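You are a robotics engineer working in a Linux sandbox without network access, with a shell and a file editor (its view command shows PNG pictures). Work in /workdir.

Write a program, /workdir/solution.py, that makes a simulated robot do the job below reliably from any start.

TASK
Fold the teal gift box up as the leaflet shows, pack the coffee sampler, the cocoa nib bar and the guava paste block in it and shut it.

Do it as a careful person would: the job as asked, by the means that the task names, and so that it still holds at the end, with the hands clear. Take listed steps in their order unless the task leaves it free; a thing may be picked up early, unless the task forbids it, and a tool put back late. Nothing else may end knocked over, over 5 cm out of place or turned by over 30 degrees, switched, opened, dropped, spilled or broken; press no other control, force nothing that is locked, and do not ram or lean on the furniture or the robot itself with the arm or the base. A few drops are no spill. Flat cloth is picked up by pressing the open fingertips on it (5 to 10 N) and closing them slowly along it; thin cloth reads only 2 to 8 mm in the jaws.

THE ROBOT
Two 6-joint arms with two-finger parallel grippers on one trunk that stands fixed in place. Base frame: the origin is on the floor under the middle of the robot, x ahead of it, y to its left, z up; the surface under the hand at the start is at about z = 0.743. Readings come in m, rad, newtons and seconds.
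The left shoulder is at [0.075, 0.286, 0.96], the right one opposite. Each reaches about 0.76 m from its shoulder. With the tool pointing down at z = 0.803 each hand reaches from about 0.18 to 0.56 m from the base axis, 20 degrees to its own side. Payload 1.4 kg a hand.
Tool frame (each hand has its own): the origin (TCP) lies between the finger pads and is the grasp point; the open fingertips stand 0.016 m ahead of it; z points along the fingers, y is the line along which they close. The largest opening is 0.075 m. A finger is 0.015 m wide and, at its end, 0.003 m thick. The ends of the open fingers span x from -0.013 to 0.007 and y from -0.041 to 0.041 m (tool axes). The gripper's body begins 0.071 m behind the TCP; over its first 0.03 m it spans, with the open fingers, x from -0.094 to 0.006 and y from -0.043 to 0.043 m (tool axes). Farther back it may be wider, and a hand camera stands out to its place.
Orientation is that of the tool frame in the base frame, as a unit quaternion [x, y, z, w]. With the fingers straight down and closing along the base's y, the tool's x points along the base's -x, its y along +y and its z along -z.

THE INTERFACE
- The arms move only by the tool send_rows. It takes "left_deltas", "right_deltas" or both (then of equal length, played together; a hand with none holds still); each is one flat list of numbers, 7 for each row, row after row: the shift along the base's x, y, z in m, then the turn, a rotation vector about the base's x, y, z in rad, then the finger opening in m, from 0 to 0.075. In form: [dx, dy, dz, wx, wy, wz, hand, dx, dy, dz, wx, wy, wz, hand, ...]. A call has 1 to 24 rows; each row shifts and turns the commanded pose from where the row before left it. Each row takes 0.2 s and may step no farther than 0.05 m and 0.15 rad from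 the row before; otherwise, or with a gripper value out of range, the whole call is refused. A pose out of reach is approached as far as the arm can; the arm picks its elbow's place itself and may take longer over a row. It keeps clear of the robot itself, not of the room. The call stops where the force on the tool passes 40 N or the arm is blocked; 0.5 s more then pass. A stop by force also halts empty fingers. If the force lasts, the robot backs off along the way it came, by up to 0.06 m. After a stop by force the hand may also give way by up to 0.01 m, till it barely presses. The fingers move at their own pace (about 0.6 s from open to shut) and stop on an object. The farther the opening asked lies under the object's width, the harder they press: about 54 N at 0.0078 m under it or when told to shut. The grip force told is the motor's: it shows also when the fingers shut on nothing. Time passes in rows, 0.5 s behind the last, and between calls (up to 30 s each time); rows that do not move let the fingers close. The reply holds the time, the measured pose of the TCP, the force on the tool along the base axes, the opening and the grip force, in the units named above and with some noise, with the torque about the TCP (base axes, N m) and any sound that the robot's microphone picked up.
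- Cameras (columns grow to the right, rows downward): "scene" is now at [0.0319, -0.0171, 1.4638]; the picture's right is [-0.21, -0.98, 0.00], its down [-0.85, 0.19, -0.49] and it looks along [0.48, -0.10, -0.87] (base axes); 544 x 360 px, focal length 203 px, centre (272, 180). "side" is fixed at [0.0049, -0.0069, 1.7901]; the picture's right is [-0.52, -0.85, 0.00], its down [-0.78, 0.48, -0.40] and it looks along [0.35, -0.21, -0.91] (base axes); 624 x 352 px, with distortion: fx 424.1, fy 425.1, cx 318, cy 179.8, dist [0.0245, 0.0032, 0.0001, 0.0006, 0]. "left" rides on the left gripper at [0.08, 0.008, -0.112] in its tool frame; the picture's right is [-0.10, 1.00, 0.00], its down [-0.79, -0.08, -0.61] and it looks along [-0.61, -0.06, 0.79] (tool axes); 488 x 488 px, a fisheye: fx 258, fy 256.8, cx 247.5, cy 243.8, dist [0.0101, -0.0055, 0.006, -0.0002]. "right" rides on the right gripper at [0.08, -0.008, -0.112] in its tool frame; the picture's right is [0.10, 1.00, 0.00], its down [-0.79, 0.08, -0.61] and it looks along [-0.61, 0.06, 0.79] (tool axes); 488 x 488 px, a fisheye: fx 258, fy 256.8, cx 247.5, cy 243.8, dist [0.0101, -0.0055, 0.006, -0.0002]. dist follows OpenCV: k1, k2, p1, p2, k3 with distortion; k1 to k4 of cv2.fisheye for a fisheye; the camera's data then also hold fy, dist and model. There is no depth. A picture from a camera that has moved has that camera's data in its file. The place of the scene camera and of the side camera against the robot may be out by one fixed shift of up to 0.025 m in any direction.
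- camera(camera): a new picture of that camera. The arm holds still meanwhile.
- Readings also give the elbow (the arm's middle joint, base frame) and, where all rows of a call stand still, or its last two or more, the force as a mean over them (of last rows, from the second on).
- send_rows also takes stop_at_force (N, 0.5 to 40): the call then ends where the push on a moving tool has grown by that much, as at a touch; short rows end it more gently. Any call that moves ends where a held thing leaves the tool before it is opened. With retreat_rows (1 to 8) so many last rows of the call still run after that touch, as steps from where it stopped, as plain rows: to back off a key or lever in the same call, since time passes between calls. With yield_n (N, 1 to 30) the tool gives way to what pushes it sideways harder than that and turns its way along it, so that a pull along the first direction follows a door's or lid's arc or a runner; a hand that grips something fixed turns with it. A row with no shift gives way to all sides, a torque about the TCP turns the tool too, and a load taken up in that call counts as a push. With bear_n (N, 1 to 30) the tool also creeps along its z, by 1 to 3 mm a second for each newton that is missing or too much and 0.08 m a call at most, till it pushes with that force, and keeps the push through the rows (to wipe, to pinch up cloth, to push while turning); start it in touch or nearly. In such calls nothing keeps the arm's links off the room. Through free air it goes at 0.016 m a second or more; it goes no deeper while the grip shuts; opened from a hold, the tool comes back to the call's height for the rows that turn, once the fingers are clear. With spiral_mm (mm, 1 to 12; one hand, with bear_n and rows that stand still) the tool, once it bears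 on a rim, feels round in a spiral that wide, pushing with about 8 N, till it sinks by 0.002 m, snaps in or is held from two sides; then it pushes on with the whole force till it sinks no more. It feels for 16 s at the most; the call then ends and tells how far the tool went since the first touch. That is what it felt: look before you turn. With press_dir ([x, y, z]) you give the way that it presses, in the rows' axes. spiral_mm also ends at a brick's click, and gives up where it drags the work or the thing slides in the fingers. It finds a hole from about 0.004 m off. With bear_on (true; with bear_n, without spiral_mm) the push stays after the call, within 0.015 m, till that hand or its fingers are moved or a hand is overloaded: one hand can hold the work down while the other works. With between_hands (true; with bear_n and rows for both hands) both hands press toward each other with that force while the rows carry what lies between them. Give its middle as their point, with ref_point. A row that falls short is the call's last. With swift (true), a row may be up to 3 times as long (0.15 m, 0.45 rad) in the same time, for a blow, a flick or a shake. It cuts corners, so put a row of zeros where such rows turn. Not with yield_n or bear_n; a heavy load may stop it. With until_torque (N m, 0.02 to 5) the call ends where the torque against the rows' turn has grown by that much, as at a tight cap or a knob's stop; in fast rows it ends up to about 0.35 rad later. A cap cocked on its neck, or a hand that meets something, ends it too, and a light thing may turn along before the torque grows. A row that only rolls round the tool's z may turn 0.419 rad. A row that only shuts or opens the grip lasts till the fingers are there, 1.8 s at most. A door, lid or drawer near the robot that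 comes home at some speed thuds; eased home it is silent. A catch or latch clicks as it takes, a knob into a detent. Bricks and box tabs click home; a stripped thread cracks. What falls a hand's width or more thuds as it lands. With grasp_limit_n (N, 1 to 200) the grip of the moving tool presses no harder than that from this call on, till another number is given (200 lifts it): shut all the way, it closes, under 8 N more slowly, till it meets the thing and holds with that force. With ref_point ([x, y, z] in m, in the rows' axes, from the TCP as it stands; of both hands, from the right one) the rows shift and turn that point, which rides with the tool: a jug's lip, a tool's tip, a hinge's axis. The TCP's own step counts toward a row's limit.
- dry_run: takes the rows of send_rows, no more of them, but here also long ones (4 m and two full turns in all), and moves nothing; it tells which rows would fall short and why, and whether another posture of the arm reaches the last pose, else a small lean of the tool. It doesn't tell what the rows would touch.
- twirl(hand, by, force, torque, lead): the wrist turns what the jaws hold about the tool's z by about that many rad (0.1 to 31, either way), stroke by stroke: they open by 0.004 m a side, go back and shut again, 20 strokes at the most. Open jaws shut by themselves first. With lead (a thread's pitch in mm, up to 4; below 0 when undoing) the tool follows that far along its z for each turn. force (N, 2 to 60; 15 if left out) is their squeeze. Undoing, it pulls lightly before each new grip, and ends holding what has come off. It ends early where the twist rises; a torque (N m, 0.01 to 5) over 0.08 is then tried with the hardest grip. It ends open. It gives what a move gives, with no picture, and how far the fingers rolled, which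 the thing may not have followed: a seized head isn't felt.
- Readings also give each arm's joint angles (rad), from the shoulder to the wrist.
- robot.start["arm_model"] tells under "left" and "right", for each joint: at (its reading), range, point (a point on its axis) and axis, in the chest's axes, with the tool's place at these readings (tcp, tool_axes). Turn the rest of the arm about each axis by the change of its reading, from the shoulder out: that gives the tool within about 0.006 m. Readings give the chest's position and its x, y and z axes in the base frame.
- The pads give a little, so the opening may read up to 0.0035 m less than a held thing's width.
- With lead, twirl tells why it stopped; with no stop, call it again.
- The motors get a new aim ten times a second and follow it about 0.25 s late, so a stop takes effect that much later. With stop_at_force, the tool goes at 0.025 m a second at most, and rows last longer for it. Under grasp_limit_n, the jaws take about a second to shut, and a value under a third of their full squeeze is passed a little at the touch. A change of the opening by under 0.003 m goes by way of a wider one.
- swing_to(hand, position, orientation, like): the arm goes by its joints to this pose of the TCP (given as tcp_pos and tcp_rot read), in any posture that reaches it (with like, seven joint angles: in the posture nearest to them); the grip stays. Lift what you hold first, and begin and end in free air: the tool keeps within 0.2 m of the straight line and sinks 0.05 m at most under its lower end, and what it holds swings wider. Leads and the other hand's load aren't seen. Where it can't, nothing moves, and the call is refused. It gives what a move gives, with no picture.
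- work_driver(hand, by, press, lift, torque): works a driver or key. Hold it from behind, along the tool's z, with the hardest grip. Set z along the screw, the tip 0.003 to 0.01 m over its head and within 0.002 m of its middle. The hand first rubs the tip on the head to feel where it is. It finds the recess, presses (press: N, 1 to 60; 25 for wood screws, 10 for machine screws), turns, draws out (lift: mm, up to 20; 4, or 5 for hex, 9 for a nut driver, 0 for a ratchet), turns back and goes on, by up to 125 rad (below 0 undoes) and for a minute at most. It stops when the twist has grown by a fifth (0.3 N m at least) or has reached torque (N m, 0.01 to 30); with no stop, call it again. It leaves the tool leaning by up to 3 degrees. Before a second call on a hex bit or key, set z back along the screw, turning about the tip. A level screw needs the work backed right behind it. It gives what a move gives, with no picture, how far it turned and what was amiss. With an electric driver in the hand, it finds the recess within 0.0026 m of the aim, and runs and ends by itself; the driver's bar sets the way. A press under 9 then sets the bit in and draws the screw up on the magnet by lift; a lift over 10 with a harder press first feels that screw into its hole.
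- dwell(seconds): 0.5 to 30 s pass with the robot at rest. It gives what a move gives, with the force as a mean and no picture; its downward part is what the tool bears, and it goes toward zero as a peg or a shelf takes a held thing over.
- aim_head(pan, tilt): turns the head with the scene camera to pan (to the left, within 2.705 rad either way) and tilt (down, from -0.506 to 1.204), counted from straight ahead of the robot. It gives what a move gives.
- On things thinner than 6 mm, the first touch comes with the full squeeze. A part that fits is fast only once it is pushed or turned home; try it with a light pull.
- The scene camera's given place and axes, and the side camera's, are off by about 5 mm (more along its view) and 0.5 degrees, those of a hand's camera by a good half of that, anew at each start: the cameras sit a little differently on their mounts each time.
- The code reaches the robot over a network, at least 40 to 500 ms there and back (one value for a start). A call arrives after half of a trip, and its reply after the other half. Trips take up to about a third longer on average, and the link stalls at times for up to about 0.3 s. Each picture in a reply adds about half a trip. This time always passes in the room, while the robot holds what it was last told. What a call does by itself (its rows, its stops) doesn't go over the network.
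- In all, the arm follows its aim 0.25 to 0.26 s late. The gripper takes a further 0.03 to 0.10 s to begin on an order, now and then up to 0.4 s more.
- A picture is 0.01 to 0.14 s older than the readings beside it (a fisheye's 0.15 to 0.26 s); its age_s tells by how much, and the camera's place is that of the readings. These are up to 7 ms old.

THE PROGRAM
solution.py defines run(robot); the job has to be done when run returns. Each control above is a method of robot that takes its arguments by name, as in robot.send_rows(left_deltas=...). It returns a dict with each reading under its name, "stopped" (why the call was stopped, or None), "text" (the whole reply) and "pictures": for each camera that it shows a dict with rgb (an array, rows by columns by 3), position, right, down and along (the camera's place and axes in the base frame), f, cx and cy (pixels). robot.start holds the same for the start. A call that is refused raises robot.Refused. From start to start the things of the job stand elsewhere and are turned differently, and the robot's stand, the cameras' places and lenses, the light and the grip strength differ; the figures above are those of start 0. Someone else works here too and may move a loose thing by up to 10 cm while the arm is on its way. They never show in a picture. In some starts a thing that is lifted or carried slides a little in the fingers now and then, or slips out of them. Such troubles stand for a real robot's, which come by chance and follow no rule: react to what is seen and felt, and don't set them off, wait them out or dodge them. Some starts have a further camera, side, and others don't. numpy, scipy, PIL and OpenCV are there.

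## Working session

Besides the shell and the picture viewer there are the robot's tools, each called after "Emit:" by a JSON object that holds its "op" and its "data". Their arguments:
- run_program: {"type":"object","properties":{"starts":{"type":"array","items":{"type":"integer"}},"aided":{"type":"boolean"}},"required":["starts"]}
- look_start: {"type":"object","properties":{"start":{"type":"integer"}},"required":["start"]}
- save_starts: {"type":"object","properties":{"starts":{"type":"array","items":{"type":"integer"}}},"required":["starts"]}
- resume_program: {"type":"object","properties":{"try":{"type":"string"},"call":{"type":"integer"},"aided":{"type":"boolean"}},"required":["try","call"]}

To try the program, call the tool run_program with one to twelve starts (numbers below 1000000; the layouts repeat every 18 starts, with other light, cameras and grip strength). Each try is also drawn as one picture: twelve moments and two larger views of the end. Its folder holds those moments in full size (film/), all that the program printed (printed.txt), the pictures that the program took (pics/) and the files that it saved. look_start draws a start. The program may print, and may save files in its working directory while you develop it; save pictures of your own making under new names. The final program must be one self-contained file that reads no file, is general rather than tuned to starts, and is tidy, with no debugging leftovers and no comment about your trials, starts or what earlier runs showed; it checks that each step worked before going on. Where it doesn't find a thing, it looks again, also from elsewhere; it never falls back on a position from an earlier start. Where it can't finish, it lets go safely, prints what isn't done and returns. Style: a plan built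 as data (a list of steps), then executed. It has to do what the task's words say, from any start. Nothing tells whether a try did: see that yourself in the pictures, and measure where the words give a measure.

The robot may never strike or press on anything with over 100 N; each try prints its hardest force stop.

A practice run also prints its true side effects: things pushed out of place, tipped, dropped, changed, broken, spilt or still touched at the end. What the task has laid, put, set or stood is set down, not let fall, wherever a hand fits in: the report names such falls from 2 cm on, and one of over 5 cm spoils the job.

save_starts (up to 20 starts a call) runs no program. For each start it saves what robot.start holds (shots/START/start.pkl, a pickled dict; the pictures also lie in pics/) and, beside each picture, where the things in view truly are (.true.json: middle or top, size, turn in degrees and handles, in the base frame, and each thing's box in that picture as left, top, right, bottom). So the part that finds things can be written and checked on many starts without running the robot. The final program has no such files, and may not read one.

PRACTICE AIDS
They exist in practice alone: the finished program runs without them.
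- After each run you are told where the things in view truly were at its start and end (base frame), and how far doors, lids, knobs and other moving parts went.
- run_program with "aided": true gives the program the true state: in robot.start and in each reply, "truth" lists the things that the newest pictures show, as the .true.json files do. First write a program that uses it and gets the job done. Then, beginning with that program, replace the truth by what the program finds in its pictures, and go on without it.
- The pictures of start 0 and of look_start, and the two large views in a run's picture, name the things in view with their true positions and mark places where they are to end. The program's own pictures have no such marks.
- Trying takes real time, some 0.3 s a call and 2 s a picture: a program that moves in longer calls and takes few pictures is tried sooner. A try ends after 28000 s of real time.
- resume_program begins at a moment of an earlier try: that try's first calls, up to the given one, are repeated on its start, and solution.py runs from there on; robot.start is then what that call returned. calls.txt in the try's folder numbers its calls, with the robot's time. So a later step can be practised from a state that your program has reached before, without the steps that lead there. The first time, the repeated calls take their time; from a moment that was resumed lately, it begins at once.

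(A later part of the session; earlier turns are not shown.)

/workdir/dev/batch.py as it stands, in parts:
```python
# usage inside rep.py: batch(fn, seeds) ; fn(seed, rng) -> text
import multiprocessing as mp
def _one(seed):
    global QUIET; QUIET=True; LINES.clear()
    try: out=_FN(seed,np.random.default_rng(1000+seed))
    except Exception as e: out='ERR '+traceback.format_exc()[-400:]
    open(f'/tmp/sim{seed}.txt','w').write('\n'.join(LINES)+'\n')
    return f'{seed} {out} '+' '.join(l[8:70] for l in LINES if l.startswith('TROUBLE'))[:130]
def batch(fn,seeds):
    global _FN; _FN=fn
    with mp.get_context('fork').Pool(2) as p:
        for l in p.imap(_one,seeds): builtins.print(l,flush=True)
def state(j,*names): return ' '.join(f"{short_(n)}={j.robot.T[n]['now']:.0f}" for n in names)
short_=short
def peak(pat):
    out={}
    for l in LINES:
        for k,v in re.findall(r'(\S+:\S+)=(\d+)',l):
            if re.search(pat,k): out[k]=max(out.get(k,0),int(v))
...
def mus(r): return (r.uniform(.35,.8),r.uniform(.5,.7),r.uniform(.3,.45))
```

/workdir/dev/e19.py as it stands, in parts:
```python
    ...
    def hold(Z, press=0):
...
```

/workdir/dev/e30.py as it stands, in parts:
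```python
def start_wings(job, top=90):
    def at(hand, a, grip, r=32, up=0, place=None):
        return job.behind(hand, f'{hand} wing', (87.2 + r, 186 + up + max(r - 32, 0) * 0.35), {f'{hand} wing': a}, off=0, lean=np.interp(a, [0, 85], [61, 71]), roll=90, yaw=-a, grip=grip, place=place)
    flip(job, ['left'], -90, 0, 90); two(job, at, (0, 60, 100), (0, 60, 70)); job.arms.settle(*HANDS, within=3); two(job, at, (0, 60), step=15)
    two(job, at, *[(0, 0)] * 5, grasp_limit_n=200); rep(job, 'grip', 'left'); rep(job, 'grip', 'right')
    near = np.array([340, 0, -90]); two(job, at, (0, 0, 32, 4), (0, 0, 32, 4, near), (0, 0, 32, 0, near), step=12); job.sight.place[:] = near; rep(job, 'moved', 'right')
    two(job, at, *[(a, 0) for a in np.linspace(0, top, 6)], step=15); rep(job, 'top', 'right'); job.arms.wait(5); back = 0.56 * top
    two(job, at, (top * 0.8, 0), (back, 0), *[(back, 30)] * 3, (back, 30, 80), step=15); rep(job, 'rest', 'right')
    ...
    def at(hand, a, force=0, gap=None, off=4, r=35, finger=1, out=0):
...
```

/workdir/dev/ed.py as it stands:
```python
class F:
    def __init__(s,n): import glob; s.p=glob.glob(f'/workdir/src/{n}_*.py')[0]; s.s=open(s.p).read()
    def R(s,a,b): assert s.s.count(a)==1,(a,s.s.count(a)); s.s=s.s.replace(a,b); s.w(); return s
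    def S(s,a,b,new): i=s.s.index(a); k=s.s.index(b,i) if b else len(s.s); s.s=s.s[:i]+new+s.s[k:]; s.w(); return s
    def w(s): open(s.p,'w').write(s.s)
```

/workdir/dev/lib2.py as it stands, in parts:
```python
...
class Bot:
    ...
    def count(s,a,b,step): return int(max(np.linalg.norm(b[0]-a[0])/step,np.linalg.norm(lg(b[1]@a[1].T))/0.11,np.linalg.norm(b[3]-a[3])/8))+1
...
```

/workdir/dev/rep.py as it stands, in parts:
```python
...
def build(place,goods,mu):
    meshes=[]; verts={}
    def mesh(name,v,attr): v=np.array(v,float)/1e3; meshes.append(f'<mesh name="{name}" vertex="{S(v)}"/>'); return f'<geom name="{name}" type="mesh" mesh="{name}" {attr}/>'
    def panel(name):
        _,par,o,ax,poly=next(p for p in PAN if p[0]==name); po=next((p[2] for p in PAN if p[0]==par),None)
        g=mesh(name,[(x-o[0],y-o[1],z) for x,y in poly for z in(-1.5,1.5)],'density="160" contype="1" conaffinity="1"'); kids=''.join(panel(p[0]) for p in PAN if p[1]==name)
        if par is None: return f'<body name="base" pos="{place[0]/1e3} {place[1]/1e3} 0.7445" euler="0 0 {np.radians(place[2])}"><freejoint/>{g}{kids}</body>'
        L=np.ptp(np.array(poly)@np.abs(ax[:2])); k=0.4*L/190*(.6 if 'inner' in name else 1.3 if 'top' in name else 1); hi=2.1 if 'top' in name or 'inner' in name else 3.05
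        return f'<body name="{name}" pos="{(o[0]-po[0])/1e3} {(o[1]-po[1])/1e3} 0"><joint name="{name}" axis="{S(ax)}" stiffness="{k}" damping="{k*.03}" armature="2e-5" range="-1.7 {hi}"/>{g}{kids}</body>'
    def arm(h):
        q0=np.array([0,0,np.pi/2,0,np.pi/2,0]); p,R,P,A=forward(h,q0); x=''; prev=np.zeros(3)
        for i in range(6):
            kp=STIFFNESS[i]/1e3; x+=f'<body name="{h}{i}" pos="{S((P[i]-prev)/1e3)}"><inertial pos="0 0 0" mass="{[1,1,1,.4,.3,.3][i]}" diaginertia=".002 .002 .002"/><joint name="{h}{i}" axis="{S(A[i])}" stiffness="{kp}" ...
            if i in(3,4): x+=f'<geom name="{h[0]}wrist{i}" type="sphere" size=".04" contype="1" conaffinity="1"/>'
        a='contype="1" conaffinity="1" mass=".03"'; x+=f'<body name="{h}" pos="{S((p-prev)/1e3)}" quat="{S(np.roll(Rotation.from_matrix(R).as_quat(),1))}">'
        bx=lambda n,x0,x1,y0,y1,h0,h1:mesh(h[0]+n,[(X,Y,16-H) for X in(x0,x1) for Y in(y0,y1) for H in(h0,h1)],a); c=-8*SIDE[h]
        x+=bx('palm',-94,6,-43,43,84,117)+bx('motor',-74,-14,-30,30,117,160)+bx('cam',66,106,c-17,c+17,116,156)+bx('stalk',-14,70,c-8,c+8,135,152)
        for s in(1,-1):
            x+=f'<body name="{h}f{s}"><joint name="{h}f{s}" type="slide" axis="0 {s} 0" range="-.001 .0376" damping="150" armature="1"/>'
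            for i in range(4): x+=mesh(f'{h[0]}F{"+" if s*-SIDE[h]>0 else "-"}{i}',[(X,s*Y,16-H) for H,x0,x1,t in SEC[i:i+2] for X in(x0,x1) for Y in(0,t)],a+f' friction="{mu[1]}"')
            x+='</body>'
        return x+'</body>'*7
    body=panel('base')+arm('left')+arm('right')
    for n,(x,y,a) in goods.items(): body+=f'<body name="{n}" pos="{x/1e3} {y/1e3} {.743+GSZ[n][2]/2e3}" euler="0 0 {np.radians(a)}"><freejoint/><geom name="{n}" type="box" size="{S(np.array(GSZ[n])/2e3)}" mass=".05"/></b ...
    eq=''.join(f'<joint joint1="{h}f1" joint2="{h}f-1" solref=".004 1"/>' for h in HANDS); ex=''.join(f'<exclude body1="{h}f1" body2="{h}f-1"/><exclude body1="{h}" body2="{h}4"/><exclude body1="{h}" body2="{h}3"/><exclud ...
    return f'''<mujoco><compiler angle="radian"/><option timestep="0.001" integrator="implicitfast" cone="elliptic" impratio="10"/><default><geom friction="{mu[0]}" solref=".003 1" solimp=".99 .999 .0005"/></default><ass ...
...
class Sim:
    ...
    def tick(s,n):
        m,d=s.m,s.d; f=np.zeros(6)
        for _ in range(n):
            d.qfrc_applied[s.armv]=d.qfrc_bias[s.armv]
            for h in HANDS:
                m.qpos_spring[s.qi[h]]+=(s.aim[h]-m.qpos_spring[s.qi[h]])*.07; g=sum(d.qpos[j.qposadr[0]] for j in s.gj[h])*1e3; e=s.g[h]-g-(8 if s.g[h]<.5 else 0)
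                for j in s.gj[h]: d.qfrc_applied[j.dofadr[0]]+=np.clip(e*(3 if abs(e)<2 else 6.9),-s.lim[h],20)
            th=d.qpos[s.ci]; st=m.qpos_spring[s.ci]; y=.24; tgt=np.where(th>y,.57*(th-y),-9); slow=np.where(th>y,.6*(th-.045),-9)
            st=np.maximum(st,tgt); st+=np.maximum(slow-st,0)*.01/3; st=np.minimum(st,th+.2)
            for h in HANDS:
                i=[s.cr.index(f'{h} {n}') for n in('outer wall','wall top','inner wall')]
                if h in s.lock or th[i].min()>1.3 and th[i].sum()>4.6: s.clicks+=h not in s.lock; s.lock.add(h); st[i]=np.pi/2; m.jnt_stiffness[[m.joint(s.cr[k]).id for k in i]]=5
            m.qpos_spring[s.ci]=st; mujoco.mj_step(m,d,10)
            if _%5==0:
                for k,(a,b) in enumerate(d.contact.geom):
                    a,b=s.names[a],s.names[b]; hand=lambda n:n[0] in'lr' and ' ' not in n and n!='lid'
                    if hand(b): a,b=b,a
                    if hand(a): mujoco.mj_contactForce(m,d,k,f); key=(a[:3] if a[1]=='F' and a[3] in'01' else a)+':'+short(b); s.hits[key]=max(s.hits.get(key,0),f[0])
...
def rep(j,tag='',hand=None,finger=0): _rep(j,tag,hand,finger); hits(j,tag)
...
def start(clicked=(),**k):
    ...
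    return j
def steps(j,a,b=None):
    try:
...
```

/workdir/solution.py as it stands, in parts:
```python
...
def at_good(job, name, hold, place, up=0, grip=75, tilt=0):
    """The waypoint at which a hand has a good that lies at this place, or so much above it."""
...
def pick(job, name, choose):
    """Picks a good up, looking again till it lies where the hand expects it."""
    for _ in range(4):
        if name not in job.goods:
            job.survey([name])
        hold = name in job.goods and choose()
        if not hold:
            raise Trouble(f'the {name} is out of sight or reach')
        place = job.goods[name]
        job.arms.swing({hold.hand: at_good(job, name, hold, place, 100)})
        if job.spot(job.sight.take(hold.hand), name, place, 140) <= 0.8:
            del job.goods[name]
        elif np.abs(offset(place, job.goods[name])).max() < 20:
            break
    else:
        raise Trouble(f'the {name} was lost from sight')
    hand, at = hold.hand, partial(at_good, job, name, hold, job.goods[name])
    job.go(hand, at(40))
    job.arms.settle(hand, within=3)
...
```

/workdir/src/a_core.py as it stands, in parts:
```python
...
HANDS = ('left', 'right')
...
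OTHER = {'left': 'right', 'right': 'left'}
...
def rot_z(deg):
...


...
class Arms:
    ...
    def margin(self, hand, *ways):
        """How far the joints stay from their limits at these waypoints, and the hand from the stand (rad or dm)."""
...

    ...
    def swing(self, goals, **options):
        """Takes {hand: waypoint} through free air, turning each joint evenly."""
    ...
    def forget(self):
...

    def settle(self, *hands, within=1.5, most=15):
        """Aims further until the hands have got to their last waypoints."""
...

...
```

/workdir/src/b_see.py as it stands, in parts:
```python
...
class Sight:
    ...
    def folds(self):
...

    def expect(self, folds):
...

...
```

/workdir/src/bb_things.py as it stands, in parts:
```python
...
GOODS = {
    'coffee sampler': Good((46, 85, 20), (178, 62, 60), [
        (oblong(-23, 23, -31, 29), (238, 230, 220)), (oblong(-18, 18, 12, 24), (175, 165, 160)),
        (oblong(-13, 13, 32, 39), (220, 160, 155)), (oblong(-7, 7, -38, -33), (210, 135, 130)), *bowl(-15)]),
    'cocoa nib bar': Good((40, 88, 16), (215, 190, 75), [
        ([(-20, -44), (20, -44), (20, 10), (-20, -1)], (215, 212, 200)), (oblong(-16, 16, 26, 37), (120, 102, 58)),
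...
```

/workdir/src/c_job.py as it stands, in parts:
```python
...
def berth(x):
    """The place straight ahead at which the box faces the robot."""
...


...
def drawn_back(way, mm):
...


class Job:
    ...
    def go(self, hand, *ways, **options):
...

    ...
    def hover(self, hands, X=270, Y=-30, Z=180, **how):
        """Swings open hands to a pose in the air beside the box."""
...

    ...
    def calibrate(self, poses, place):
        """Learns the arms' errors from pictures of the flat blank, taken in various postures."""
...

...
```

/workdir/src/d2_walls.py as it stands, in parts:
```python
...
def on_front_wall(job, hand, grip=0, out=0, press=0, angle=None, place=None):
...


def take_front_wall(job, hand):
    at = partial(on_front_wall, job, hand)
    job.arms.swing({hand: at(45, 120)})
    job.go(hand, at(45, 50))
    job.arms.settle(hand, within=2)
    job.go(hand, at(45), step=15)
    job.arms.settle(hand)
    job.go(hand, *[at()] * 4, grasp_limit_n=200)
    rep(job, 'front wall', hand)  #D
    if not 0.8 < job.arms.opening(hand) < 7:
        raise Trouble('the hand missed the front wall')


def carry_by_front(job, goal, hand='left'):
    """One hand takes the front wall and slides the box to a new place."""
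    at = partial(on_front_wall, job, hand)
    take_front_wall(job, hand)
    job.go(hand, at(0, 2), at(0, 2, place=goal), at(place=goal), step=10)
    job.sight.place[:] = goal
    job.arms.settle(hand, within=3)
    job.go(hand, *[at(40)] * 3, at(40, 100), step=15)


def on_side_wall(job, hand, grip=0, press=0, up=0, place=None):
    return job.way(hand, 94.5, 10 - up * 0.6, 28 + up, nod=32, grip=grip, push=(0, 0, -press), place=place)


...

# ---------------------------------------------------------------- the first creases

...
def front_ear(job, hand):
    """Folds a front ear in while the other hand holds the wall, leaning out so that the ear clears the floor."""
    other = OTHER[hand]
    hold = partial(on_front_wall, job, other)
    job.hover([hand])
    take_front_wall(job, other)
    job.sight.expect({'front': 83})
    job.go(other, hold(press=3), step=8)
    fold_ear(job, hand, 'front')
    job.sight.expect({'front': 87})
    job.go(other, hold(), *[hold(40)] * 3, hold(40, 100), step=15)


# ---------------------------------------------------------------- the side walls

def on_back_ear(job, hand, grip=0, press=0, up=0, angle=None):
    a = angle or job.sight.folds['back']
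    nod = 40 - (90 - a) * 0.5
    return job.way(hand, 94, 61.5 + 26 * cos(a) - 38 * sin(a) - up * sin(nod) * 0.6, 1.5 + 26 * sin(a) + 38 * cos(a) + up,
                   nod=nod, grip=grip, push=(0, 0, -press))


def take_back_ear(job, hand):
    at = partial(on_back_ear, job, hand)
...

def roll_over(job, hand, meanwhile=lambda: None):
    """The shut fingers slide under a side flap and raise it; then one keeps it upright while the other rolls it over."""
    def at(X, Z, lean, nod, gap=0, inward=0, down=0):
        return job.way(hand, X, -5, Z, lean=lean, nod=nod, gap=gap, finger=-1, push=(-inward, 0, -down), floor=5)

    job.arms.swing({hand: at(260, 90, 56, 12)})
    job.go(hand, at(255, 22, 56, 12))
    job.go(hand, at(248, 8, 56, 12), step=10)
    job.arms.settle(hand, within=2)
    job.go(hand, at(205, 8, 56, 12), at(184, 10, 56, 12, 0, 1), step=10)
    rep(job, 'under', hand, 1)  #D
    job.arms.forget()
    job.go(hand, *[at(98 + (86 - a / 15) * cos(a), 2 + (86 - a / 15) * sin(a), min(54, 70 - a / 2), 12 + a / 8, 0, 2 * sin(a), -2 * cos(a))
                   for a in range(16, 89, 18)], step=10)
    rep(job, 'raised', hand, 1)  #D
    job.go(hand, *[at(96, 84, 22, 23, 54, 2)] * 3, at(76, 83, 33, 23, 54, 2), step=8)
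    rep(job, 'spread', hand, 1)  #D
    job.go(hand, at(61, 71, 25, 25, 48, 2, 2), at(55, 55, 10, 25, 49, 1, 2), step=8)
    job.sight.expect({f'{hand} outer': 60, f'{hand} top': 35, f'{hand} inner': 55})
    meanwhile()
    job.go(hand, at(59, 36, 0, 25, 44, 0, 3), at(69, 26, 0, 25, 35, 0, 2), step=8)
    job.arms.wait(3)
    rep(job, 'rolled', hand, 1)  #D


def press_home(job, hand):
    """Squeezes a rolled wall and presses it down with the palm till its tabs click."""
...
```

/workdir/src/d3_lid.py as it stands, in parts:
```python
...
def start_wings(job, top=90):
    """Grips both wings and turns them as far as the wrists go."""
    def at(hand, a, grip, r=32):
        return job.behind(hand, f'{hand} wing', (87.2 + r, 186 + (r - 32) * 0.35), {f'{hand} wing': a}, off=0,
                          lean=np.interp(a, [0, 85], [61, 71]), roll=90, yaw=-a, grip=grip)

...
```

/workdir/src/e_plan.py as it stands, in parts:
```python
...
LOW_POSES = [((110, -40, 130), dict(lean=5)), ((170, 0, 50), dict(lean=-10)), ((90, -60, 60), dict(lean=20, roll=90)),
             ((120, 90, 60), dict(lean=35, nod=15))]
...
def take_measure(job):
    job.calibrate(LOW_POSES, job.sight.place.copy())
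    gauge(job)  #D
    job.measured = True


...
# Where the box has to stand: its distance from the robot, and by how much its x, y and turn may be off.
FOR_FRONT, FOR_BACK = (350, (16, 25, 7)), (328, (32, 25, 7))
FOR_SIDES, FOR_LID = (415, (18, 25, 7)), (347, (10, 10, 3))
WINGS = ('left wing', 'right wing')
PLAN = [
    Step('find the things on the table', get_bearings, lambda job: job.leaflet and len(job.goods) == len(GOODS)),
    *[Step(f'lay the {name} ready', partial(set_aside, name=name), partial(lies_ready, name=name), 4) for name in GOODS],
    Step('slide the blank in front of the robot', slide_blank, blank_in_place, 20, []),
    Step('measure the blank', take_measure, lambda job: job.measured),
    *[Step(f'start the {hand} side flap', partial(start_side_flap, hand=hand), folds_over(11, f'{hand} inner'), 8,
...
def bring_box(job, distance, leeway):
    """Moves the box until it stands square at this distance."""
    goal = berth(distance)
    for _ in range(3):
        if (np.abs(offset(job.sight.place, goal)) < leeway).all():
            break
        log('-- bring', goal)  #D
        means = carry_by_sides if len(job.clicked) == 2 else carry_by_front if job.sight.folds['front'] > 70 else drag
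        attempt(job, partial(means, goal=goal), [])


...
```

```bash
cd /workdir/dev; for s in 20 27 28 32; do grep -B7 -m1 -A3 TROUBLE /tmp/sim$s.txt | cut -c1-150; echo; done; grep -A30 '== 22a' /tmp/sim22.txt | cut -c1-150 | head -40
```

```text
== 20b pack the guava paste block call 113 t=209
-- bring [385.   0. -90.]
  123 look  box[386   0 -89] 
        rF+:ROW=38 rF-:RIW=18 rF-2:RIW=22 lF-:LIW=9 lF-2:LIW=4 rF+2:ROW=6 lF+:LOW=6 lF+2:LOW=6
  spot true[366 -60  11 -97]
  spot true[366 -60  11 -97]
PRINT   trouble: force stop in row 1
TROUBLE Trouble('force stop in row 1') ['pack:990', 'pick:898', 'go:737']
  130 exc l[298 -10 170] g75 F[0 0 0] box[392   0 -87] 
        rF+:RWT=33
  130 exc r[ 62 -20  70] g75 F[ 0 -1  1] box[392   0 -87] 

== 18b pack the coffee sampler call 22 t=38
-- bring [385.   0. -90.]
  32 look  box[384   1 -90] 
        rF+:ROW=7 rF+2:ROW=4 lF+:LOW=20 lF+2:LOW=15 lF-:LIW=35 rF-:RIW=4 rF-2:RIW=4 lF-2:LIW=4
  spot true[381 123  10 -90]
  spot true[381 123  10 -90]
PRINT   trouble: force stop in row 2
TROUBLE Trouble('force stop in row 2') ['pack:990', 'pick:898', 'go:737']
  39 exc l[112  13  67] g75 F[-1  0  1] box[418 -17 -99] 
        lF-3:TF=8 lF-:LWT=38 lF-:LIW=44
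  39 exc r[302 -15 171] g75 F[0 0 0] box[418 -17 -99] 

  80 look  box[397   6 -86] 
        lF+2:TF=13 rF+2:ROW=10 rF-:RIW=8 lF+:LOW=4 rF+:ROW=4 rF-2:RIW=3 lF+2:LOW=4 lF-:LIW=4 lF-2:LIW=4
  spot true[ 385 -117    8   90]
  spot true[ 385 -117    8   90]
  89 grip r[127 -17   6] g49 F[-3  3  0] box[412  -6 -91] tilt2 z0.7483 
        rF-3:lF-3=5 rF-:RIW=13 rF+:table=2 rF+:CNB=13 rF-2:RIW=3
PRINT   trouble: the hand missed the cocoa nib bar
TROUBLE Trouble('the hand missed the cocoa nib bar') ['pack:990']
  89 exc l[ -2 -21 102] g75 F[-4 -2  0] box[412  -6 -91] tilt2 z0.7483 
  89 exc r[127 -17   6] g49 F[-3  3  0] box[412  -6 -91] tilt2 z0.7483 
  101 look  box[426   2 -83] 

  48 look  box[389   1 -87] 
        rF+:ROW=40 rF-:RIW=27 rF-2:RIW=50 lF+:LOW=34 lF-:LIW=11 lF-2:LIW=11 rF+2:ROW=3 lF+2:LOW=2
  spot true[391   3  11  91]
  spot true[392   3  11  92]
  60 grip l[28 12 16] g-3 F[-19  -1  13] box[407  19 -75] 
        rF+3:TF=1 lpalm:TF=0 rF-3:lF-3=31 rwrist4:lwrist4=39 rF-3:lpalm=21 lF-:CNB=27 rwrist4:lwrist3=25 lF+:CS=12 lF-:CS=15 lF+:CNB=1
PRINT   trouble: the hand missed the cocoa nib bar
TROUBLE Trouble('the hand missed the cocoa nib bar') ['pack:990']
  60 exc l[28 12 16] g-3 F[-19  -1  13] box[407  19 -75] 
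  60 exc r[108 -13  72] g73 F[19  3 -7] box[407  19 -75] 
  72 look  box[410  24 -73] 

== 22a start the wings call 116 t=220
  123 top r[ 90  39 125] g5 F[15 -1  4] box[360  -4 -90] LW=84 lid=7 RW=87
        rF-:RLW=79 rF+:RLW=66 lF+:LLW=65 lF-:LLW=59 lF-2:TF=34 lF-:TF=16 rF-:TF=10 rF-2:TF=37
  128 look  box[361  -3 -90] LW=48 lid=0 RW=50
        lF-:TF=16 lF-2:TF=27 rF-:TF=8 rF-2:TF=27 rF-:RLW=76 rF+:RLW=67 lF+:LLW=62 lF-:LLW=74
== 23a fold the wings in call 128 t=252
-- bring [347.   0. -90.]
PRINT   trouble: force stop in row 3
TROUBLE Trouble('force stop in row 3') ['carry_by_sides:1096', 'take_side_walls:1090', 'move:1086']
  133 exc l[92 -9 69] g50 F[0 1 2] box[372 -24 -83] 
        lF-3:TF=9 rF-2:TF=13 lF-:LOW=1 lF-:LWT=6 lpalm:TF=0 rF+:RWT=13 lF-:LIW=44 rF+:ROW=33
  133 exc r[98  4 40] g50 F[ 0  2 -3] box[372 -24 -83] 
  145 look  box[360 -20 -77] 
        lF-:LIW=10 lF-3:TF=1 lF-:TF=1 rF-3:TF=1 rF-2:TF=0
-- bring [347.   0. -90.]
  margin left -0.05 [295.  61. 865.] [0.85 0.28 1.96 0.76 1.9  1.02] ['move:1086', 'take_side_walls:1088', 'carry_by_sides:1096']
PRINT   trouble: the left hand cannot reach
TROUBLE Trouble('the left hand cannot reach') ['carry_by_sides:1096', 'take_side_walls:1088', 'move:1086']
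  145 exc l[313  45 169] g75 F[-1 -7 -2] box[360 -20 -77] 
  145 exc r[272 -77 175] g75 F[-2 -7 -2] box[360 -20 -77] 
  157 look  box[360 -20 -77] 
-- bring [347.   0. -90.]
  margin left -0.06 [294.  60. 865.] [0.85 0.28 1.96 0.76 1.9  1.02] ['move:1086', 'take_side_walls:1088', 'carry_by_sides:1096']
PRINT   trouble: the left hand cannot reach
TROUBLE Trouble('the left hand cannot reach') ['carry_by_sides:1096', 'take_side_walls:1088', 'move:1086']
  157 exc l[300  44 169] g75 F[-1 -7 -2] box[360 -20 -77] 
  157 exc r[291 -81 169] g75 F[-2 -6 -2] box[360 -20 -77] 
  169 look  box[360 -20 -77] 
  181 top r[ 61  47 134] g18 F[19  7  1] box[359 -29 -75] back=91 LW=-15 RW=22
        lF+:LLW=38 rF-:lid=8 lF-:lid=36 rF+2:RLW=1 rF+3:RLW=4 lF+2:LLW=12 lF+3:LLW=3 rpalm:RLW=14 lpalm:LLW=10
  187 look  box[357 -29 -75] back=87 LW=-6
```

```bash
cd /workdir/dev; grep -A16 '== 20a' /tmp/sim20.txt | cut -c1-150; grep -A16 '== 18a' /tmp/sim27.txt | cut -c1-150;  grep -A16 '== 19a' /tmp/sim28.txt | cut -c1-150; grep -A16 '== 19a' /tmp/sim32.txt | cut -c1-150; grep -A70 '== 18a' /tmp/sim24.txt | cut -c1-150
```

```text
== 20a pack the guava paste block call 83 t=152
-- bring [385.   0. -90.]
  93 look  box[398   8 -81] 
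        lF-:CNB=1 rF-:RIW=7 rF-2:RIW=4 lF+:LOW=16 lF-:LIW=8 lF-2:LIW=8 rF+:ROW=5 rF+2:ROW=6 lF+2:LOW=5
  spot true[ 345 -400    8  -92]
  98 grip r[ 394 -115    4] g42 F[1 0 5] box[406  15 -76] 
        rF-:GPB=12 rF+:GPB=12
  104 over r[52 -2 76] g42 F[-5  6 -1] box[416  26 -68] 
        rF-:GPB=11 rF+:GPB=11
  108 down r[52  2 16] g42 F[ 3 -3  5] box[408  22 -73] 
        rF-:GPB=17 rF+:GPB=19
  spot true[404 -39  11 -83]
  113 look  box[410  24 -72] 
        rF-:GPB=6 rF+:GPB=6 rF+2:RIW=0
== 20b pack the guava paste block call 113 t=209
-- bring [385.   0. -90.]
  123 look  box[386   0 -89] 
== 18a pack the coffee sampler call 0 t=0
  spot true[334 375  10 -87]
  6 grip l[ 386 -111    7] g48 F[-3  4 -3] box[410 -18 -95] 
        lF+:CS=23 lF-:CS=23
  12 over l[41 -1 80] g47 F[6 6 0] box[ 415 -101  -93] 
        lF+:CS=26 lF-:CS=24
  17 down l[25  6 69] g46 F[ -4 -13  31] box[ 411 -114  -94] 
        lF+:CS=28 lF-:CS=27 lF-:LOW=44
  spot true[399   8  10 -95]
  22 look  box[ 413 -120  -95] 
        lF-:LOW=65 lF+:CS=4 lF-:CS=5 lF-:LWT=5 rF+2:TF=0
== 18b pack the coffee sampler call 22 t=38
-- bring [385.   0. -90.]
  32 look  box[384   1 -90] 
        rF+:ROW=7 rF+2:ROW=4 lF+:LOW=20 lF+2:LOW=15 lF-:LIW=35 rF-:RIW=4 rF-2:RIW=4 lF-2:LIW=4
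  spot true[381 123  10 -90]
  spot true[381 123  10 -90]
== 19a pack the cocoa nib bar call 18 t=32
-- bring [385.   0. -90.]
  25 look  box[398   5 -85] 
        rF+:ROW=4 rF+2:ROW=12 rF-:RIW=14 lF-:LIW=4 lF-2:LIW=4 rF-2:RIW=3 lF+:LOW=5 lF+2:LOW=5
  spot true[444 480   8  77]
  30 grip l[470  82   4] g40 F[-1  1  3] box[403  10 -82] 
        lF+:table=2 lF+:CNB=24 lF-:CNB=24
  36 over l[-16  -2  73] g40 F[7 4 0] box[410  16 -77] 
        lF+:CNB=11 lF-:CNB=11
  40 down l[-7  5 10] g40 F[4 2 3] box[411  18 -76] 
        lF+:CNB=12 lF-:CNB=12
  spot true[403   2  11  94]
  45 look  box[414  21 -74] 
        lF+:CNB=6 lF-:CNB=6
== 19b pack the cocoa nib bar call 45 t=85
-- bring [385.   0. -90.]
  52 look  box[390   4 -88] 
== 19a pack the cocoa nib bar call 19 t=33
  spot true[499 480   8  98]
  25 grip l[457 178   4] g40 F[ 1 -6  2] box[414   0 -77] 
        lF+:CNB=25 lF-:CNB=23
  31 over l[-16  -2  73] g40 F[8 4 0] box[418   4 -74] 
        lF+:CNB=24 lF-:CNB=24
  33 down l[-3  1  7] g40 F[6 2 2] box[419   5 -73] 
        lF+:CNB=12 lF-:CNB=12
  spot true[413  -3  11  99]
  38 look  box[423  10 -70] 
        lF+:CNB=6 lF-:CNB=6
== 19b pack the cocoa nib bar call 38 t=66
-- bring [385.   0. -90.]
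  48 look  box[389   1 -87] 
        rF+:ROW=40 rF-:RIW=27 rF-2:RIW=50 lF+:LOW=34 lF-:LIW=11 lF-2:LIW=11 rF+2:ROW=3 lF+2:LOW=2
  spot true[391   3  11  91]
  spot true[392   3  11  92]
== 18a pack the coffee sampler call 0 t=0
  spot true[384 375  10 -99]
  5 grip l[363 -33   7] g46 F[-1  0  4] box[428  15 -87] 
        lF+:CS=12 lF-:CS=24
  11 over l[42 -2 80] g46 F[6 5 0] box[428  15 -87] 
        lF+:CS=24 lF-:CS=24
  13 down l[45  1 14] g46 F[2 0 3] box[428  15 -87] 
        lF+:CS=6 lF-:CS=6
  spot true[429  59  13 -83]
  18 look  box[428  15 -87] 
        lF+:CS=6 lF-:CS=6
== 19a pack the cocoa nib bar call 18 t=32
  spot true[393 480   8 105]
  23 grip l[464 -21   4] g40 F[-1  0  4] box[428  15 -87] 
        lF+:CNB=24 lF-:CNB=13
  29 over l[-16  -2  73] g40 F[6 6 0] box[428  15 -87] 
        lF+:CNB=12 lF-:CNB=12
  31 down l[-6  3  8] g40 F[4 3 2] box[430  14 -86] 
        lF+:CNB=12 lF-:CNB=12
  spot true[434   8  11  92]
  36 look  box[430  14 -86] 
        lF+:CNB=6 lF-:CNB=6 lF+:CS=13
== 20a pack the guava paste block call 36 t=64
  spot true[ 436 -400    8 -108]
  41 grip r[415 -19   4] g42 F[0 1 3] box[430  14 -86] 
        rF+:GPB=24 rF-:GPB=24
  47 over r[52 -2 76] g42 F[-6  6  0] box[430  14 -86] 
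        rF-:GPB=12 rF+:GPB=12
  49 down r[52  2 11] g42 F[1 1 3] box[430  14 -86] 
        rF-:GPB=6 rF+:GPB=6 rF-:CNB=3
  spot true[436 -39  11 -92]
  54 look  box[430  14 -86] 
        rF-:CNB=11 rF-:GPB=6 rF+:GPB=6 rF+2:RIW=1
== 21a fold the tuck call 54 t=95
-- bring [347.   0. -90.]
  62 look  box[347   0 -90] 
        rF+:ROW=9 rF+2:ROW=9 rF-:RIW=19 lF+:LOW=53 lF-:LIW=33 lF-2:LIW=4 rF-2:RIW=3 lF+2:LOW=4
  66 lid l[ 57  78 146] g3 F[-2  2  5] box[346   0 -90] LW=-0
        lF-:lid=5 lF+:LLW=73 lF+2:LLW=3 lF+3:LLW=2 lF-:LLW=66 lF-2:LLW=3 lF-3:LLW=5 lF+:lid=4
  78 top r[ 18  47 168] g-3 F[-5  2  9] box[349   2 -91] tilt1 z0.7456 tuck=128
        lF+:lid=21 lF-:lid=32 lF+:LLW=10 lF+2:LLW=5 lF+3:LLW=5 lF-:LLW=4 lF-2:LLW=7 lF-3:LLW=5 rF-2:TF=1 rF-:TF=10 rF+:TF=8
  87 look  box[349   1 -91] LW=-3 tuck=76
        lF+:lid=6 lF-:lid=10 rF-:TF=8 lF+:LLW=4 lF+2:LLW=5 lF+3:LLW=5 lF-:LLW=4 lF-2:LLW=7 lF-3:LLW=4 rF+:TF=5
== 22a start the wings call 87 t=177
  92 top r[ 90  47 125] g4 F[14 -2  4] box[362  -1 -90] LW=85 lid=10 RW=87
        rF-:RLW=71 rF+:RLW=64 lF+:LLW=51 lF-:LLW=52 lF-:TF=31 lF-2:TF=15 rF-2:TF=36 rF-:TF=9
  97 look  box[363  -1 -90] LW=49 lid=0 RW=50
        lF-:TF=29 lF-2:TF=12 rF-:TF=9 rF-2:TF=28 rF-:RLW=70 rF+:RLW=64 lF+:LLW=50 lF-:LLW=67
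== 23a fold the wings in call 97 t=208
-- bring [347.   0. -90.]
  104 look  box[358   2 -92] 
        lF+2:LLW=5 lF+3:LLW=5 rpalm:RLW=1 rF+3:RLW=3 lF+:LOW=16 lF+2:LOW=26 lF-:LIW=45 rF+:ROW=9 rF-:RIW=11 lF-2:LIW=3 rF-2:RIW=2 rF+2:ROW=3 rF+2:RLW=
-- bring [347.   0. -90.]
  111 look  box[358   4 -91] 
        rF+2:RLW=2 rF+3:RLW=3 lF+2:LLW=5 lF+3:LLW=5 rpalm:RLW=1 lF+:LOW=15 lF+2:LOW=15 lF-:LIW=35 rF+:ROW=4 rF+2:ROW=5 rF-:RIW=13 lF-2:LIW=3 rF-2:RIW=
-- bring [347.   0. -90.]
  118 look  box[358   3 -91] 
        lF+2:LLW=2 lF+3:LLW=2 rF+2:RLW=1 rpalm:RLW=4 rF+3:RLW=4 rF-:RIW=13 lF+2:LOW=30 lF-:LIW=26 rF+:ROW=4 rF+2:ROW=6 lF+:LOW=4 lF-2:LIW=3 rF-2:RIW=3
  129 top r[ 49  64 136] g19 F[ 6 -6  6] box[364  11 -92] tilt3 z0.7492 LW=162 lid=7 RW=154
        lF+:LLW=12 rF+:RLW=17 rF-:lid=58 lF-:lid=12 lF-2:lid=6
  135 look  box[395  34 -86] LW=95 lid=0 RW=91
        lF-:lid=7 lF-2:lid=5 rF-:lid=6 rF+:RLW=7 lF+:LLW=10
== 24a shut the lid call 135 t=298
-- bring [347.   0. -90.]
  145 look  box[350   1 -89] lid=5
        rpalm:RLW=8 lpalm:LLW=20 lF-:CS=14 rF+:ROW=5 lF+:LOW=11 rF-2:RLW=1 rF-3:RLW=1 lF-2:LLW=11 lF-3:LLW=11 rF+3:ROW=7 rF+2:ROW=8 rF-:RIW=10 lF+2:LO
  149 nipped r[ 13  -2 170] g27 F[ 1 -4 13] box[364  -1 -87] tilt14 z0.759 lid=61
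        lF+2:FW=22 lF+3:FW=6 rF+:lid=22 lpalm:FW=9 lpalm:TF=3
  150 lid15 [13.  9. -6.] r[ 19   4 164] g29 F[ 4  2 16] box[367  -9 -83] tilt20 z0.765 lid=65
        lpalm:FW=12 rF+:lid=19 lpalm:TF=5
  151 lid30 [-6. -4. 21.] r[  6   1 121] g30 F[-3  3  3] box[416  11 -76] lid=70
```

```bash
cd /workdir/dev; export OMP_NUM_THREADS=1; python3 - <<'E'
from ed import F
f=F('d2')
f.S("def carry_by_front","    at = partial(on_front_wall, job, hand)\n    take_front_wall",'''def carry_by_front(job, goal):
    """One hand takes the front wall and slides the box to a new place."""
    hand = max(HANDS, key=lambda h: job.arms.margin(h, on_front_wall(job, h), on_front_wall(job, h, out=100)))
''')
f.S("def on_side_wall","# ---------------------------------------------------------------- the first creases","")
f.S("    hold = partial(on_front_wall, job, other)\n\n    def square_walls",None,'''    hold = partial(on_front_wall, job, other)

    def square_walls():
        job.go(other, hold(press=3, angle=92), *[hold(40, angle=88)] * 3, hold(40, 100, angle=88), step=15)
        take_back_ear(job, other)
        job.go(other, on_back_ear(job, other, 0, 3, angle=82), on_back_ear(job, other, 0, 6, angle=94), step=8)
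        job.arms.settle(other, within=4, most=10)
        rep(job, 'square', other)  #D

    job.hover([hand])
    take_front_wall(job, other)
    job.go(other, hold(press=12, angle=85 if job.clicked else 82), step=8)
    roll_over(job, hand, (lambda: None) if job.clicked else square_walls)
    press_home(job, hand)
    job.arms.forget()
    for h in (hand, other):
        way = drawn_back(job.arms.way[h], 0)._replace(grip=40 if hand in job.clicked or h == other else 75)
        job.go(h, way, way, way, drawn_back(way, 90), step=15)
    job.sight.expect({'front': 87, 'back': 84})
''')
f.R('def roll_over(job, hand, meanwhile=lambda: None):','def roll_over(job, hand, meanwhile):')
f.R("return job.way(hand, X, -5, Z, lean=lean","return job.way(hand, X, -12, Z, lean=lean")
f=F('e')
f.R("means = carry_by_sides if len(job.clicked) == 2 else carry_by_front if job.sight.folds['front'] > 70 else drag","means = carry_by_front if job.sight.folds['front'] > 70 else drag")
f.R("(350, (16, 25, 7)), (328","(372, (14, 25, 7)), (328").R("(347, (10, 10, 3))","(347, (14, 15, 5))")
f.R("job.calibrate(LOW_POSES, job.sight.place.copy())","job.calibrate(LOW_POSES, berth(max(job.sight.place[0], 330)))")
f=F('d3')
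f.R("def start_wings(job, top=90)","def start_wings(job, top=86)").R("def at(hand, a, grip, r=32):","def at(hand, a, grip, r=28):").R("186 + (r - 32) * 0.35","170 + (r - 28) * 0.35")
f=F('d1')
f.R("        job.arms.swing({hold.hand: at_good(job, name, hold, place, 100)})\n","        job.hover([OTHER[hold.hand]], 300, -20, 170)\n        job.arms.swing({hold.hand: at_good(job, name, hold, place, 100)})\n")
s=open('rep.py').read()
s=s.replace("m.jnt_stiffness[[m.joint(s.cr[k]).id for k in i]]=5","m.jnt_stiffness[[m.joint(s.cr[k]).id for k in i]]=5; v=[m.joint(s.cr[k]).dofadr[0] for k in i]; m.dof_damping[v]=.1; m.dof_armature[v]=1e-3")
open('rep.py','w').write(s)
E
cat > /tmp/b3.py <<'E'
def f(seed,r):
    E={k:90 for k in('LFE','RFE','LBE','RBE','LOW','ROW','LWT','RWT','LIW','RIW')}
    c=np.array([347+r.uniform(-13,13),r.uniform(-14,14),-90+r.uniform(-5,5)]); B=rot_z(c[2])
    G={n:(*(c[:2]+B[:2,0]*x),c[2]) for n,x in zip(GOODS,(-52,0,52))}
    j=start(place=c,folds=dict(FW=87,BW=r.uniform(84,87),RLW=r.uniform(88,95),LLW=r.uniform(88,95),TF=r.uniform(68,78),**E),goods=G,seed=seed,mu=mus(r),clicked=HANDS)
    PLAN[24]=PLAN[24]._replace(tries=1); ok=steps(j,24,24)
    return f"{ok} {list(j.count.values())} -> {state(j,'front','back','lid','tuck','left wing','right wing')} {peak('table|plat|cam|wrist|motor')}"
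batch(f,range(4))
E
sed -i 's/pos="{x\/1e3} {y\/1e3} {.743+GSZ\[n\]\[2\]\/2e3}"/pos="{x\/1e3} {y\/1e3} {.7462+GSZ[n][2]\/2e3}"/' rep.py
time python3 rep.py < /tmp/b3.py; cat /tmp/sim0.txt | cut -c1-200; cat e30.py | head -60
```

```text
0 False [1] -> front=87 back=86 lid=52 tuck=70 LW=89 RW=92  
1 False [1] -> front=90 back=89 lid=36 tuck=74 LW=89 RW=89 rF+:table=8 
2 False [1] -> front=87 back=86 lid=29 tuck=70 LW=92 RW=90 rF+:table=6 
3 False [1] -> front=87 back=87 lid=38 tuck=72 LW=93 RW=93 rF+:table=6 
  spot true[347  54  13 -90]
  spot true[347   2  11 -90]
  spot true[347 -49  11 -90]
== 24a shut the lid call 0 t=0
  4 nipped r[  9  79 186] g29 F[ 4  5 17] box[354   4 -91] back=88 front=90 lid=-18 tuck=107
        lF+2:FW=2 lF+3:FW=2 rF-:TF=7 rF+:TF=6 rF+:lid=29
  5 lid15 [-38.  -3. -26.] r[  7  54 184] g31 F[ 3  7 16] box[354   4 -91] back=91 lid=-12
        rF+:lid=14 rF-:TF=8
  6 lid30 [-43.  -5. -34.] r[  5  36 176] g31 F[ 3  3 14] box[356   4 -90] back=84 lid=10 tuck=111
        rF+:lid=12 rF-:TF=8
  7 lid45 [0. 1. 3.] r[ 11 -24 118] g30 F[-4  3  2] box[391   0 -86] back=87 front=87 lid=61 tuck=71
        rF+:lid=14 rF-:TF=7 rF+:TF=7 lpalm:LWT=5 lpalm:LFE=2
  8 lid60 [-8.  1. -7.] r[ 11 -26 103] g31 F[0 0 7] box[393   1 -86] back=91 tuck=75
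        rF+:lid=4 rF+:TF=3 rF-:TF=1
  9 lid72 [-9. -2. -8.] r[  8 -30  82] g30 F[ 0 -1  9] box[396   3 -86] lid=70 tuck=71
        rF+:lid=11 rF+:TF=11 rF-:TF=1 rF-2:lF-2=1 rF-2:lF-3=1
  10 off r[ 13 -40  83] g60 F[ 2 -5  4] box[392   3 -86] tilt18 z0.7636 lid=79
        rF+:lid=3 rF+:TF=3 rF-2:lF-2=1 rF-2:lF-3=1
  15 look  box[399   3 -86] back=86 lid=52
        rF+:lid=12 rF+:TF=23 lF+2:TF=2
EXC it did not work in 1 tries {24: 1}
def start_wings(job, top=90):
    def at(hand, a, grip, r=32, up=0, place=None):
        return job.behind(hand, f'{hand} wing', (87.2 + r, 186 + up + max(r - 32, 0) * 0.35), {f'{hand} wing': a}, off=0, lean=np.interp(a, [0, 85], [61, 71]), roll=90, yaw=-a, grip=grip, place=place)
    flip(job, ['left'], -90, 0, 90); two(job, at, (0, 60, 100), (0, 60, 70)); job.arms.settle(*HANDS, within=3); two(job, at, (0, 60), step=15)
    two(job, at, *[(0, 0)] * 5, grasp_limit_n=200); rep(job, 'grip', 'left'); rep(job, 'grip', 'right')
    near = np.array([340, 0, -90]); two(job, at, (0, 0, 32, 4), (0, 0, 32, 4, near), (0, 0, 32, 0, near), step=12); job.sight.place[:] = near; rep(job, 'moved', 'right')
    two(job, at, *[(a, 0) for a in np.linspace(0, top, 6)], step=15); rep(job, 'top', 'right'); job.arms.wait(5); back = 0.56 * top
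    two(job, at, (top * 0.8, 0), (back, 0), *[(back, 30)] * 3, (back, 30, 80), step=15); rep(job, 'rest', 'right')
def fold_wings(job, top=156):
    def at(hand, a, force=0, gap=None, off=4, r=35, finger=1, out=0):
        across = r * sin(a) - off * cos(a) + 1.5
        way = job.behind(hand, f'{hand} wing', (87.2 + r, 192), {f'{hand} wing': a}, 0, off, lean=64, roll=-90, finger=finger, gap=gap or across)
        inward = frame(job.sight.place)[1][:, 0] * -SIDE[hand]
        return way._replace(push=inward * force, p=way.p - inward * out)
    a0 = min(job.sight.folds[f'{h} wing'] for h in HANDS)
    flip(job, HANDS, 90, 0, -90); two(job, at, (a0, 0, 60, 4, 44, 1, 70), (a0, 0, 60, 4, 44, 1, 22)); job.arms.settle(*HANDS, within=2)
    for a, gap, r in ((66, 60, 43), (82, 60, 40), (98, 56, 37), (112, 50, 35)):
        two(job, at, (a, 0.07 * (a - a0 * 0.7), gap, 4, r), step=10); job.arms.correct(*HANDS); rep(job, f'a{a}', 'right', 1)
    two(job, at, *[(116, 5)] * 2, (128, 6)); job.arms.correct(*HANDS); rep(job, 'set', 'right', 1)
    two(job, at, (135, 6), (145, 6), *[(top, 5, None, 1.5)] * 3, step=10, grasp_limit_n=200); job.arms.settle(*HANDS, within=3); rep(job, 'top', 'left', 1); rep(job, 'top', 'right', 1); job.arms.wait(10)
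    for h in HANDS: job.arms.trim[h][:] = 0
    two(job, at, (135,), (115, 0, 48), (95, 0, 58), (85, 0, 58), (85, 0, 58, 4, 35, 1, 80), step=15); rep(job, 'rest', 'right', 1)
    flip(job, HANDS, -90, 0)
def shut(job, hand='right', top=132):
    def on(panel, spot, tilt, tuck):
        R, t = folded({**job.sight.folds, 'lid': tilt + 90 - job.sight.folds['back'], 'tuck': tuck})[panel]
        return (R @ [0, spot, -1.5] + t)[1:]
    def pinch(tilt, tuck, press=0, r=34, wider=0, up=0):
        """One fingertip on the tuck, the other behind the lid, which leans forward by tilt."""
        nod = max(tilt - 90 + tuck / 2, -20); Y, Z = on('tuck', 246.1 + r, tilt, tuck) + (up + 4) * np.array([-sin(nod), cos(nod)]) - wider / 2 * np.array([cos(nod), sin(nod)])
        span = (r * sin(tuck) - 1.5 * cos(tuck) + 1.5) / cos(tilt - nod)
        return job.way(hand, 10, Y, Z, lean=42, roll=90, nod=nod, finger=-1, gap=span + wider, push=(0, press * sin(tilt), -press * cos(tilt)))
    def flat(tilt, nod, gap, press, up=0):
        Y, Z = on('lid', 246.1 - 24, tilt, 0)
        return job.way(hand, 10, Y, Z + 4 + up, lean=42, roll=90, nod=nod, finger=1, gap=gap, push=(0, -press * cos(tilt), -press * sin(tilt)))
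    def stop(off, out=0, up=0): return job.way(OTHER[hand], 30 + out, -66 - off, 25 + out * 0.3 + up, lean=45, nod=12, roll=90)
    def both(*ways): job.go(hand, *ways, step=8)
    a = job.sight.folds['tuck']; back = -3
    job.arms.move({hand: [job.way(hand, 170, 25, 225, lean=42, roll=90, grip=60), pinch(0, a, wider=20, up=24)], OTHER[hand]: [stop(20, 130, 60), stop(14, 20), stop(1)]}); job.arms.settle(*HANDS)
    both(pinch(0, a, wider=20, up=2), pinch(back, 95, 3, wider=8), pinch(back, 108, 6, wider=2), pinch(back, 122, 8)); rep(job, 'bent', hand, -1); job.arms.correct(hand)
    both(pinch(back, 128, 8), *[pinch(back, top, 7)] * 3); rep(job, 'pinched', hand, -1); job.arms.correct(hand)
    for lid in (15, 30, 45, 60, 72): both(pinch(lid, top, 5)); rep(job, f'lid{lid} {job.arms.miss(hand, job.arms.way[hand]).round()}', hand, -1); job.arms.correct(hand)
    snap(job, 'scene', 'half')
    both(pinch(73, 125, 2, 30), pinch(74, 112, 0, 22)); rep(job, 'eased', hand, -1)
    both(flat(74, 30, 34, 2), flat(75, 12, 60, 3)); rep(job, 'off', hand, 1)
    both(flat(82, 12, 60, 5), flat(90, 12, 60, 10), flat(90, 12, 60, 16)); rep(job, 'pressed', hand, 1); job.arms.wait(10)
    job.arms.move({hand: [flat(90, 12, 60, 0, 4), flat(90, 12, 60, 0, 70)], OTHER[hand]: [stop(14, 20), stop(20, 130, 60)]}, step=15); rep(job, 'shut', hand)
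def lid_work(j):
    off = take_lid(j, 'left'); fold_tuck(j, 'right', 130); j.sight.folds['tuck'] = 76; j.go('left', *off); cheat(j); save(j, 'tuck')
    start_wings(j); j.sight.folds.update({'left wing': 52, 'right wing': 52}); cheat(j); save(j, 'w1'); fold_wings(j)
    look(j, 'flaps'); save(j, 'flaps'); shut(j); look(j, 'shut')
def main(j):
    shut(j); look(j, 'shut'); j.arms.wait(20); look(j, 'end')
real	0m39.626s
user	1m6.834s
sys	0m0.213s
```

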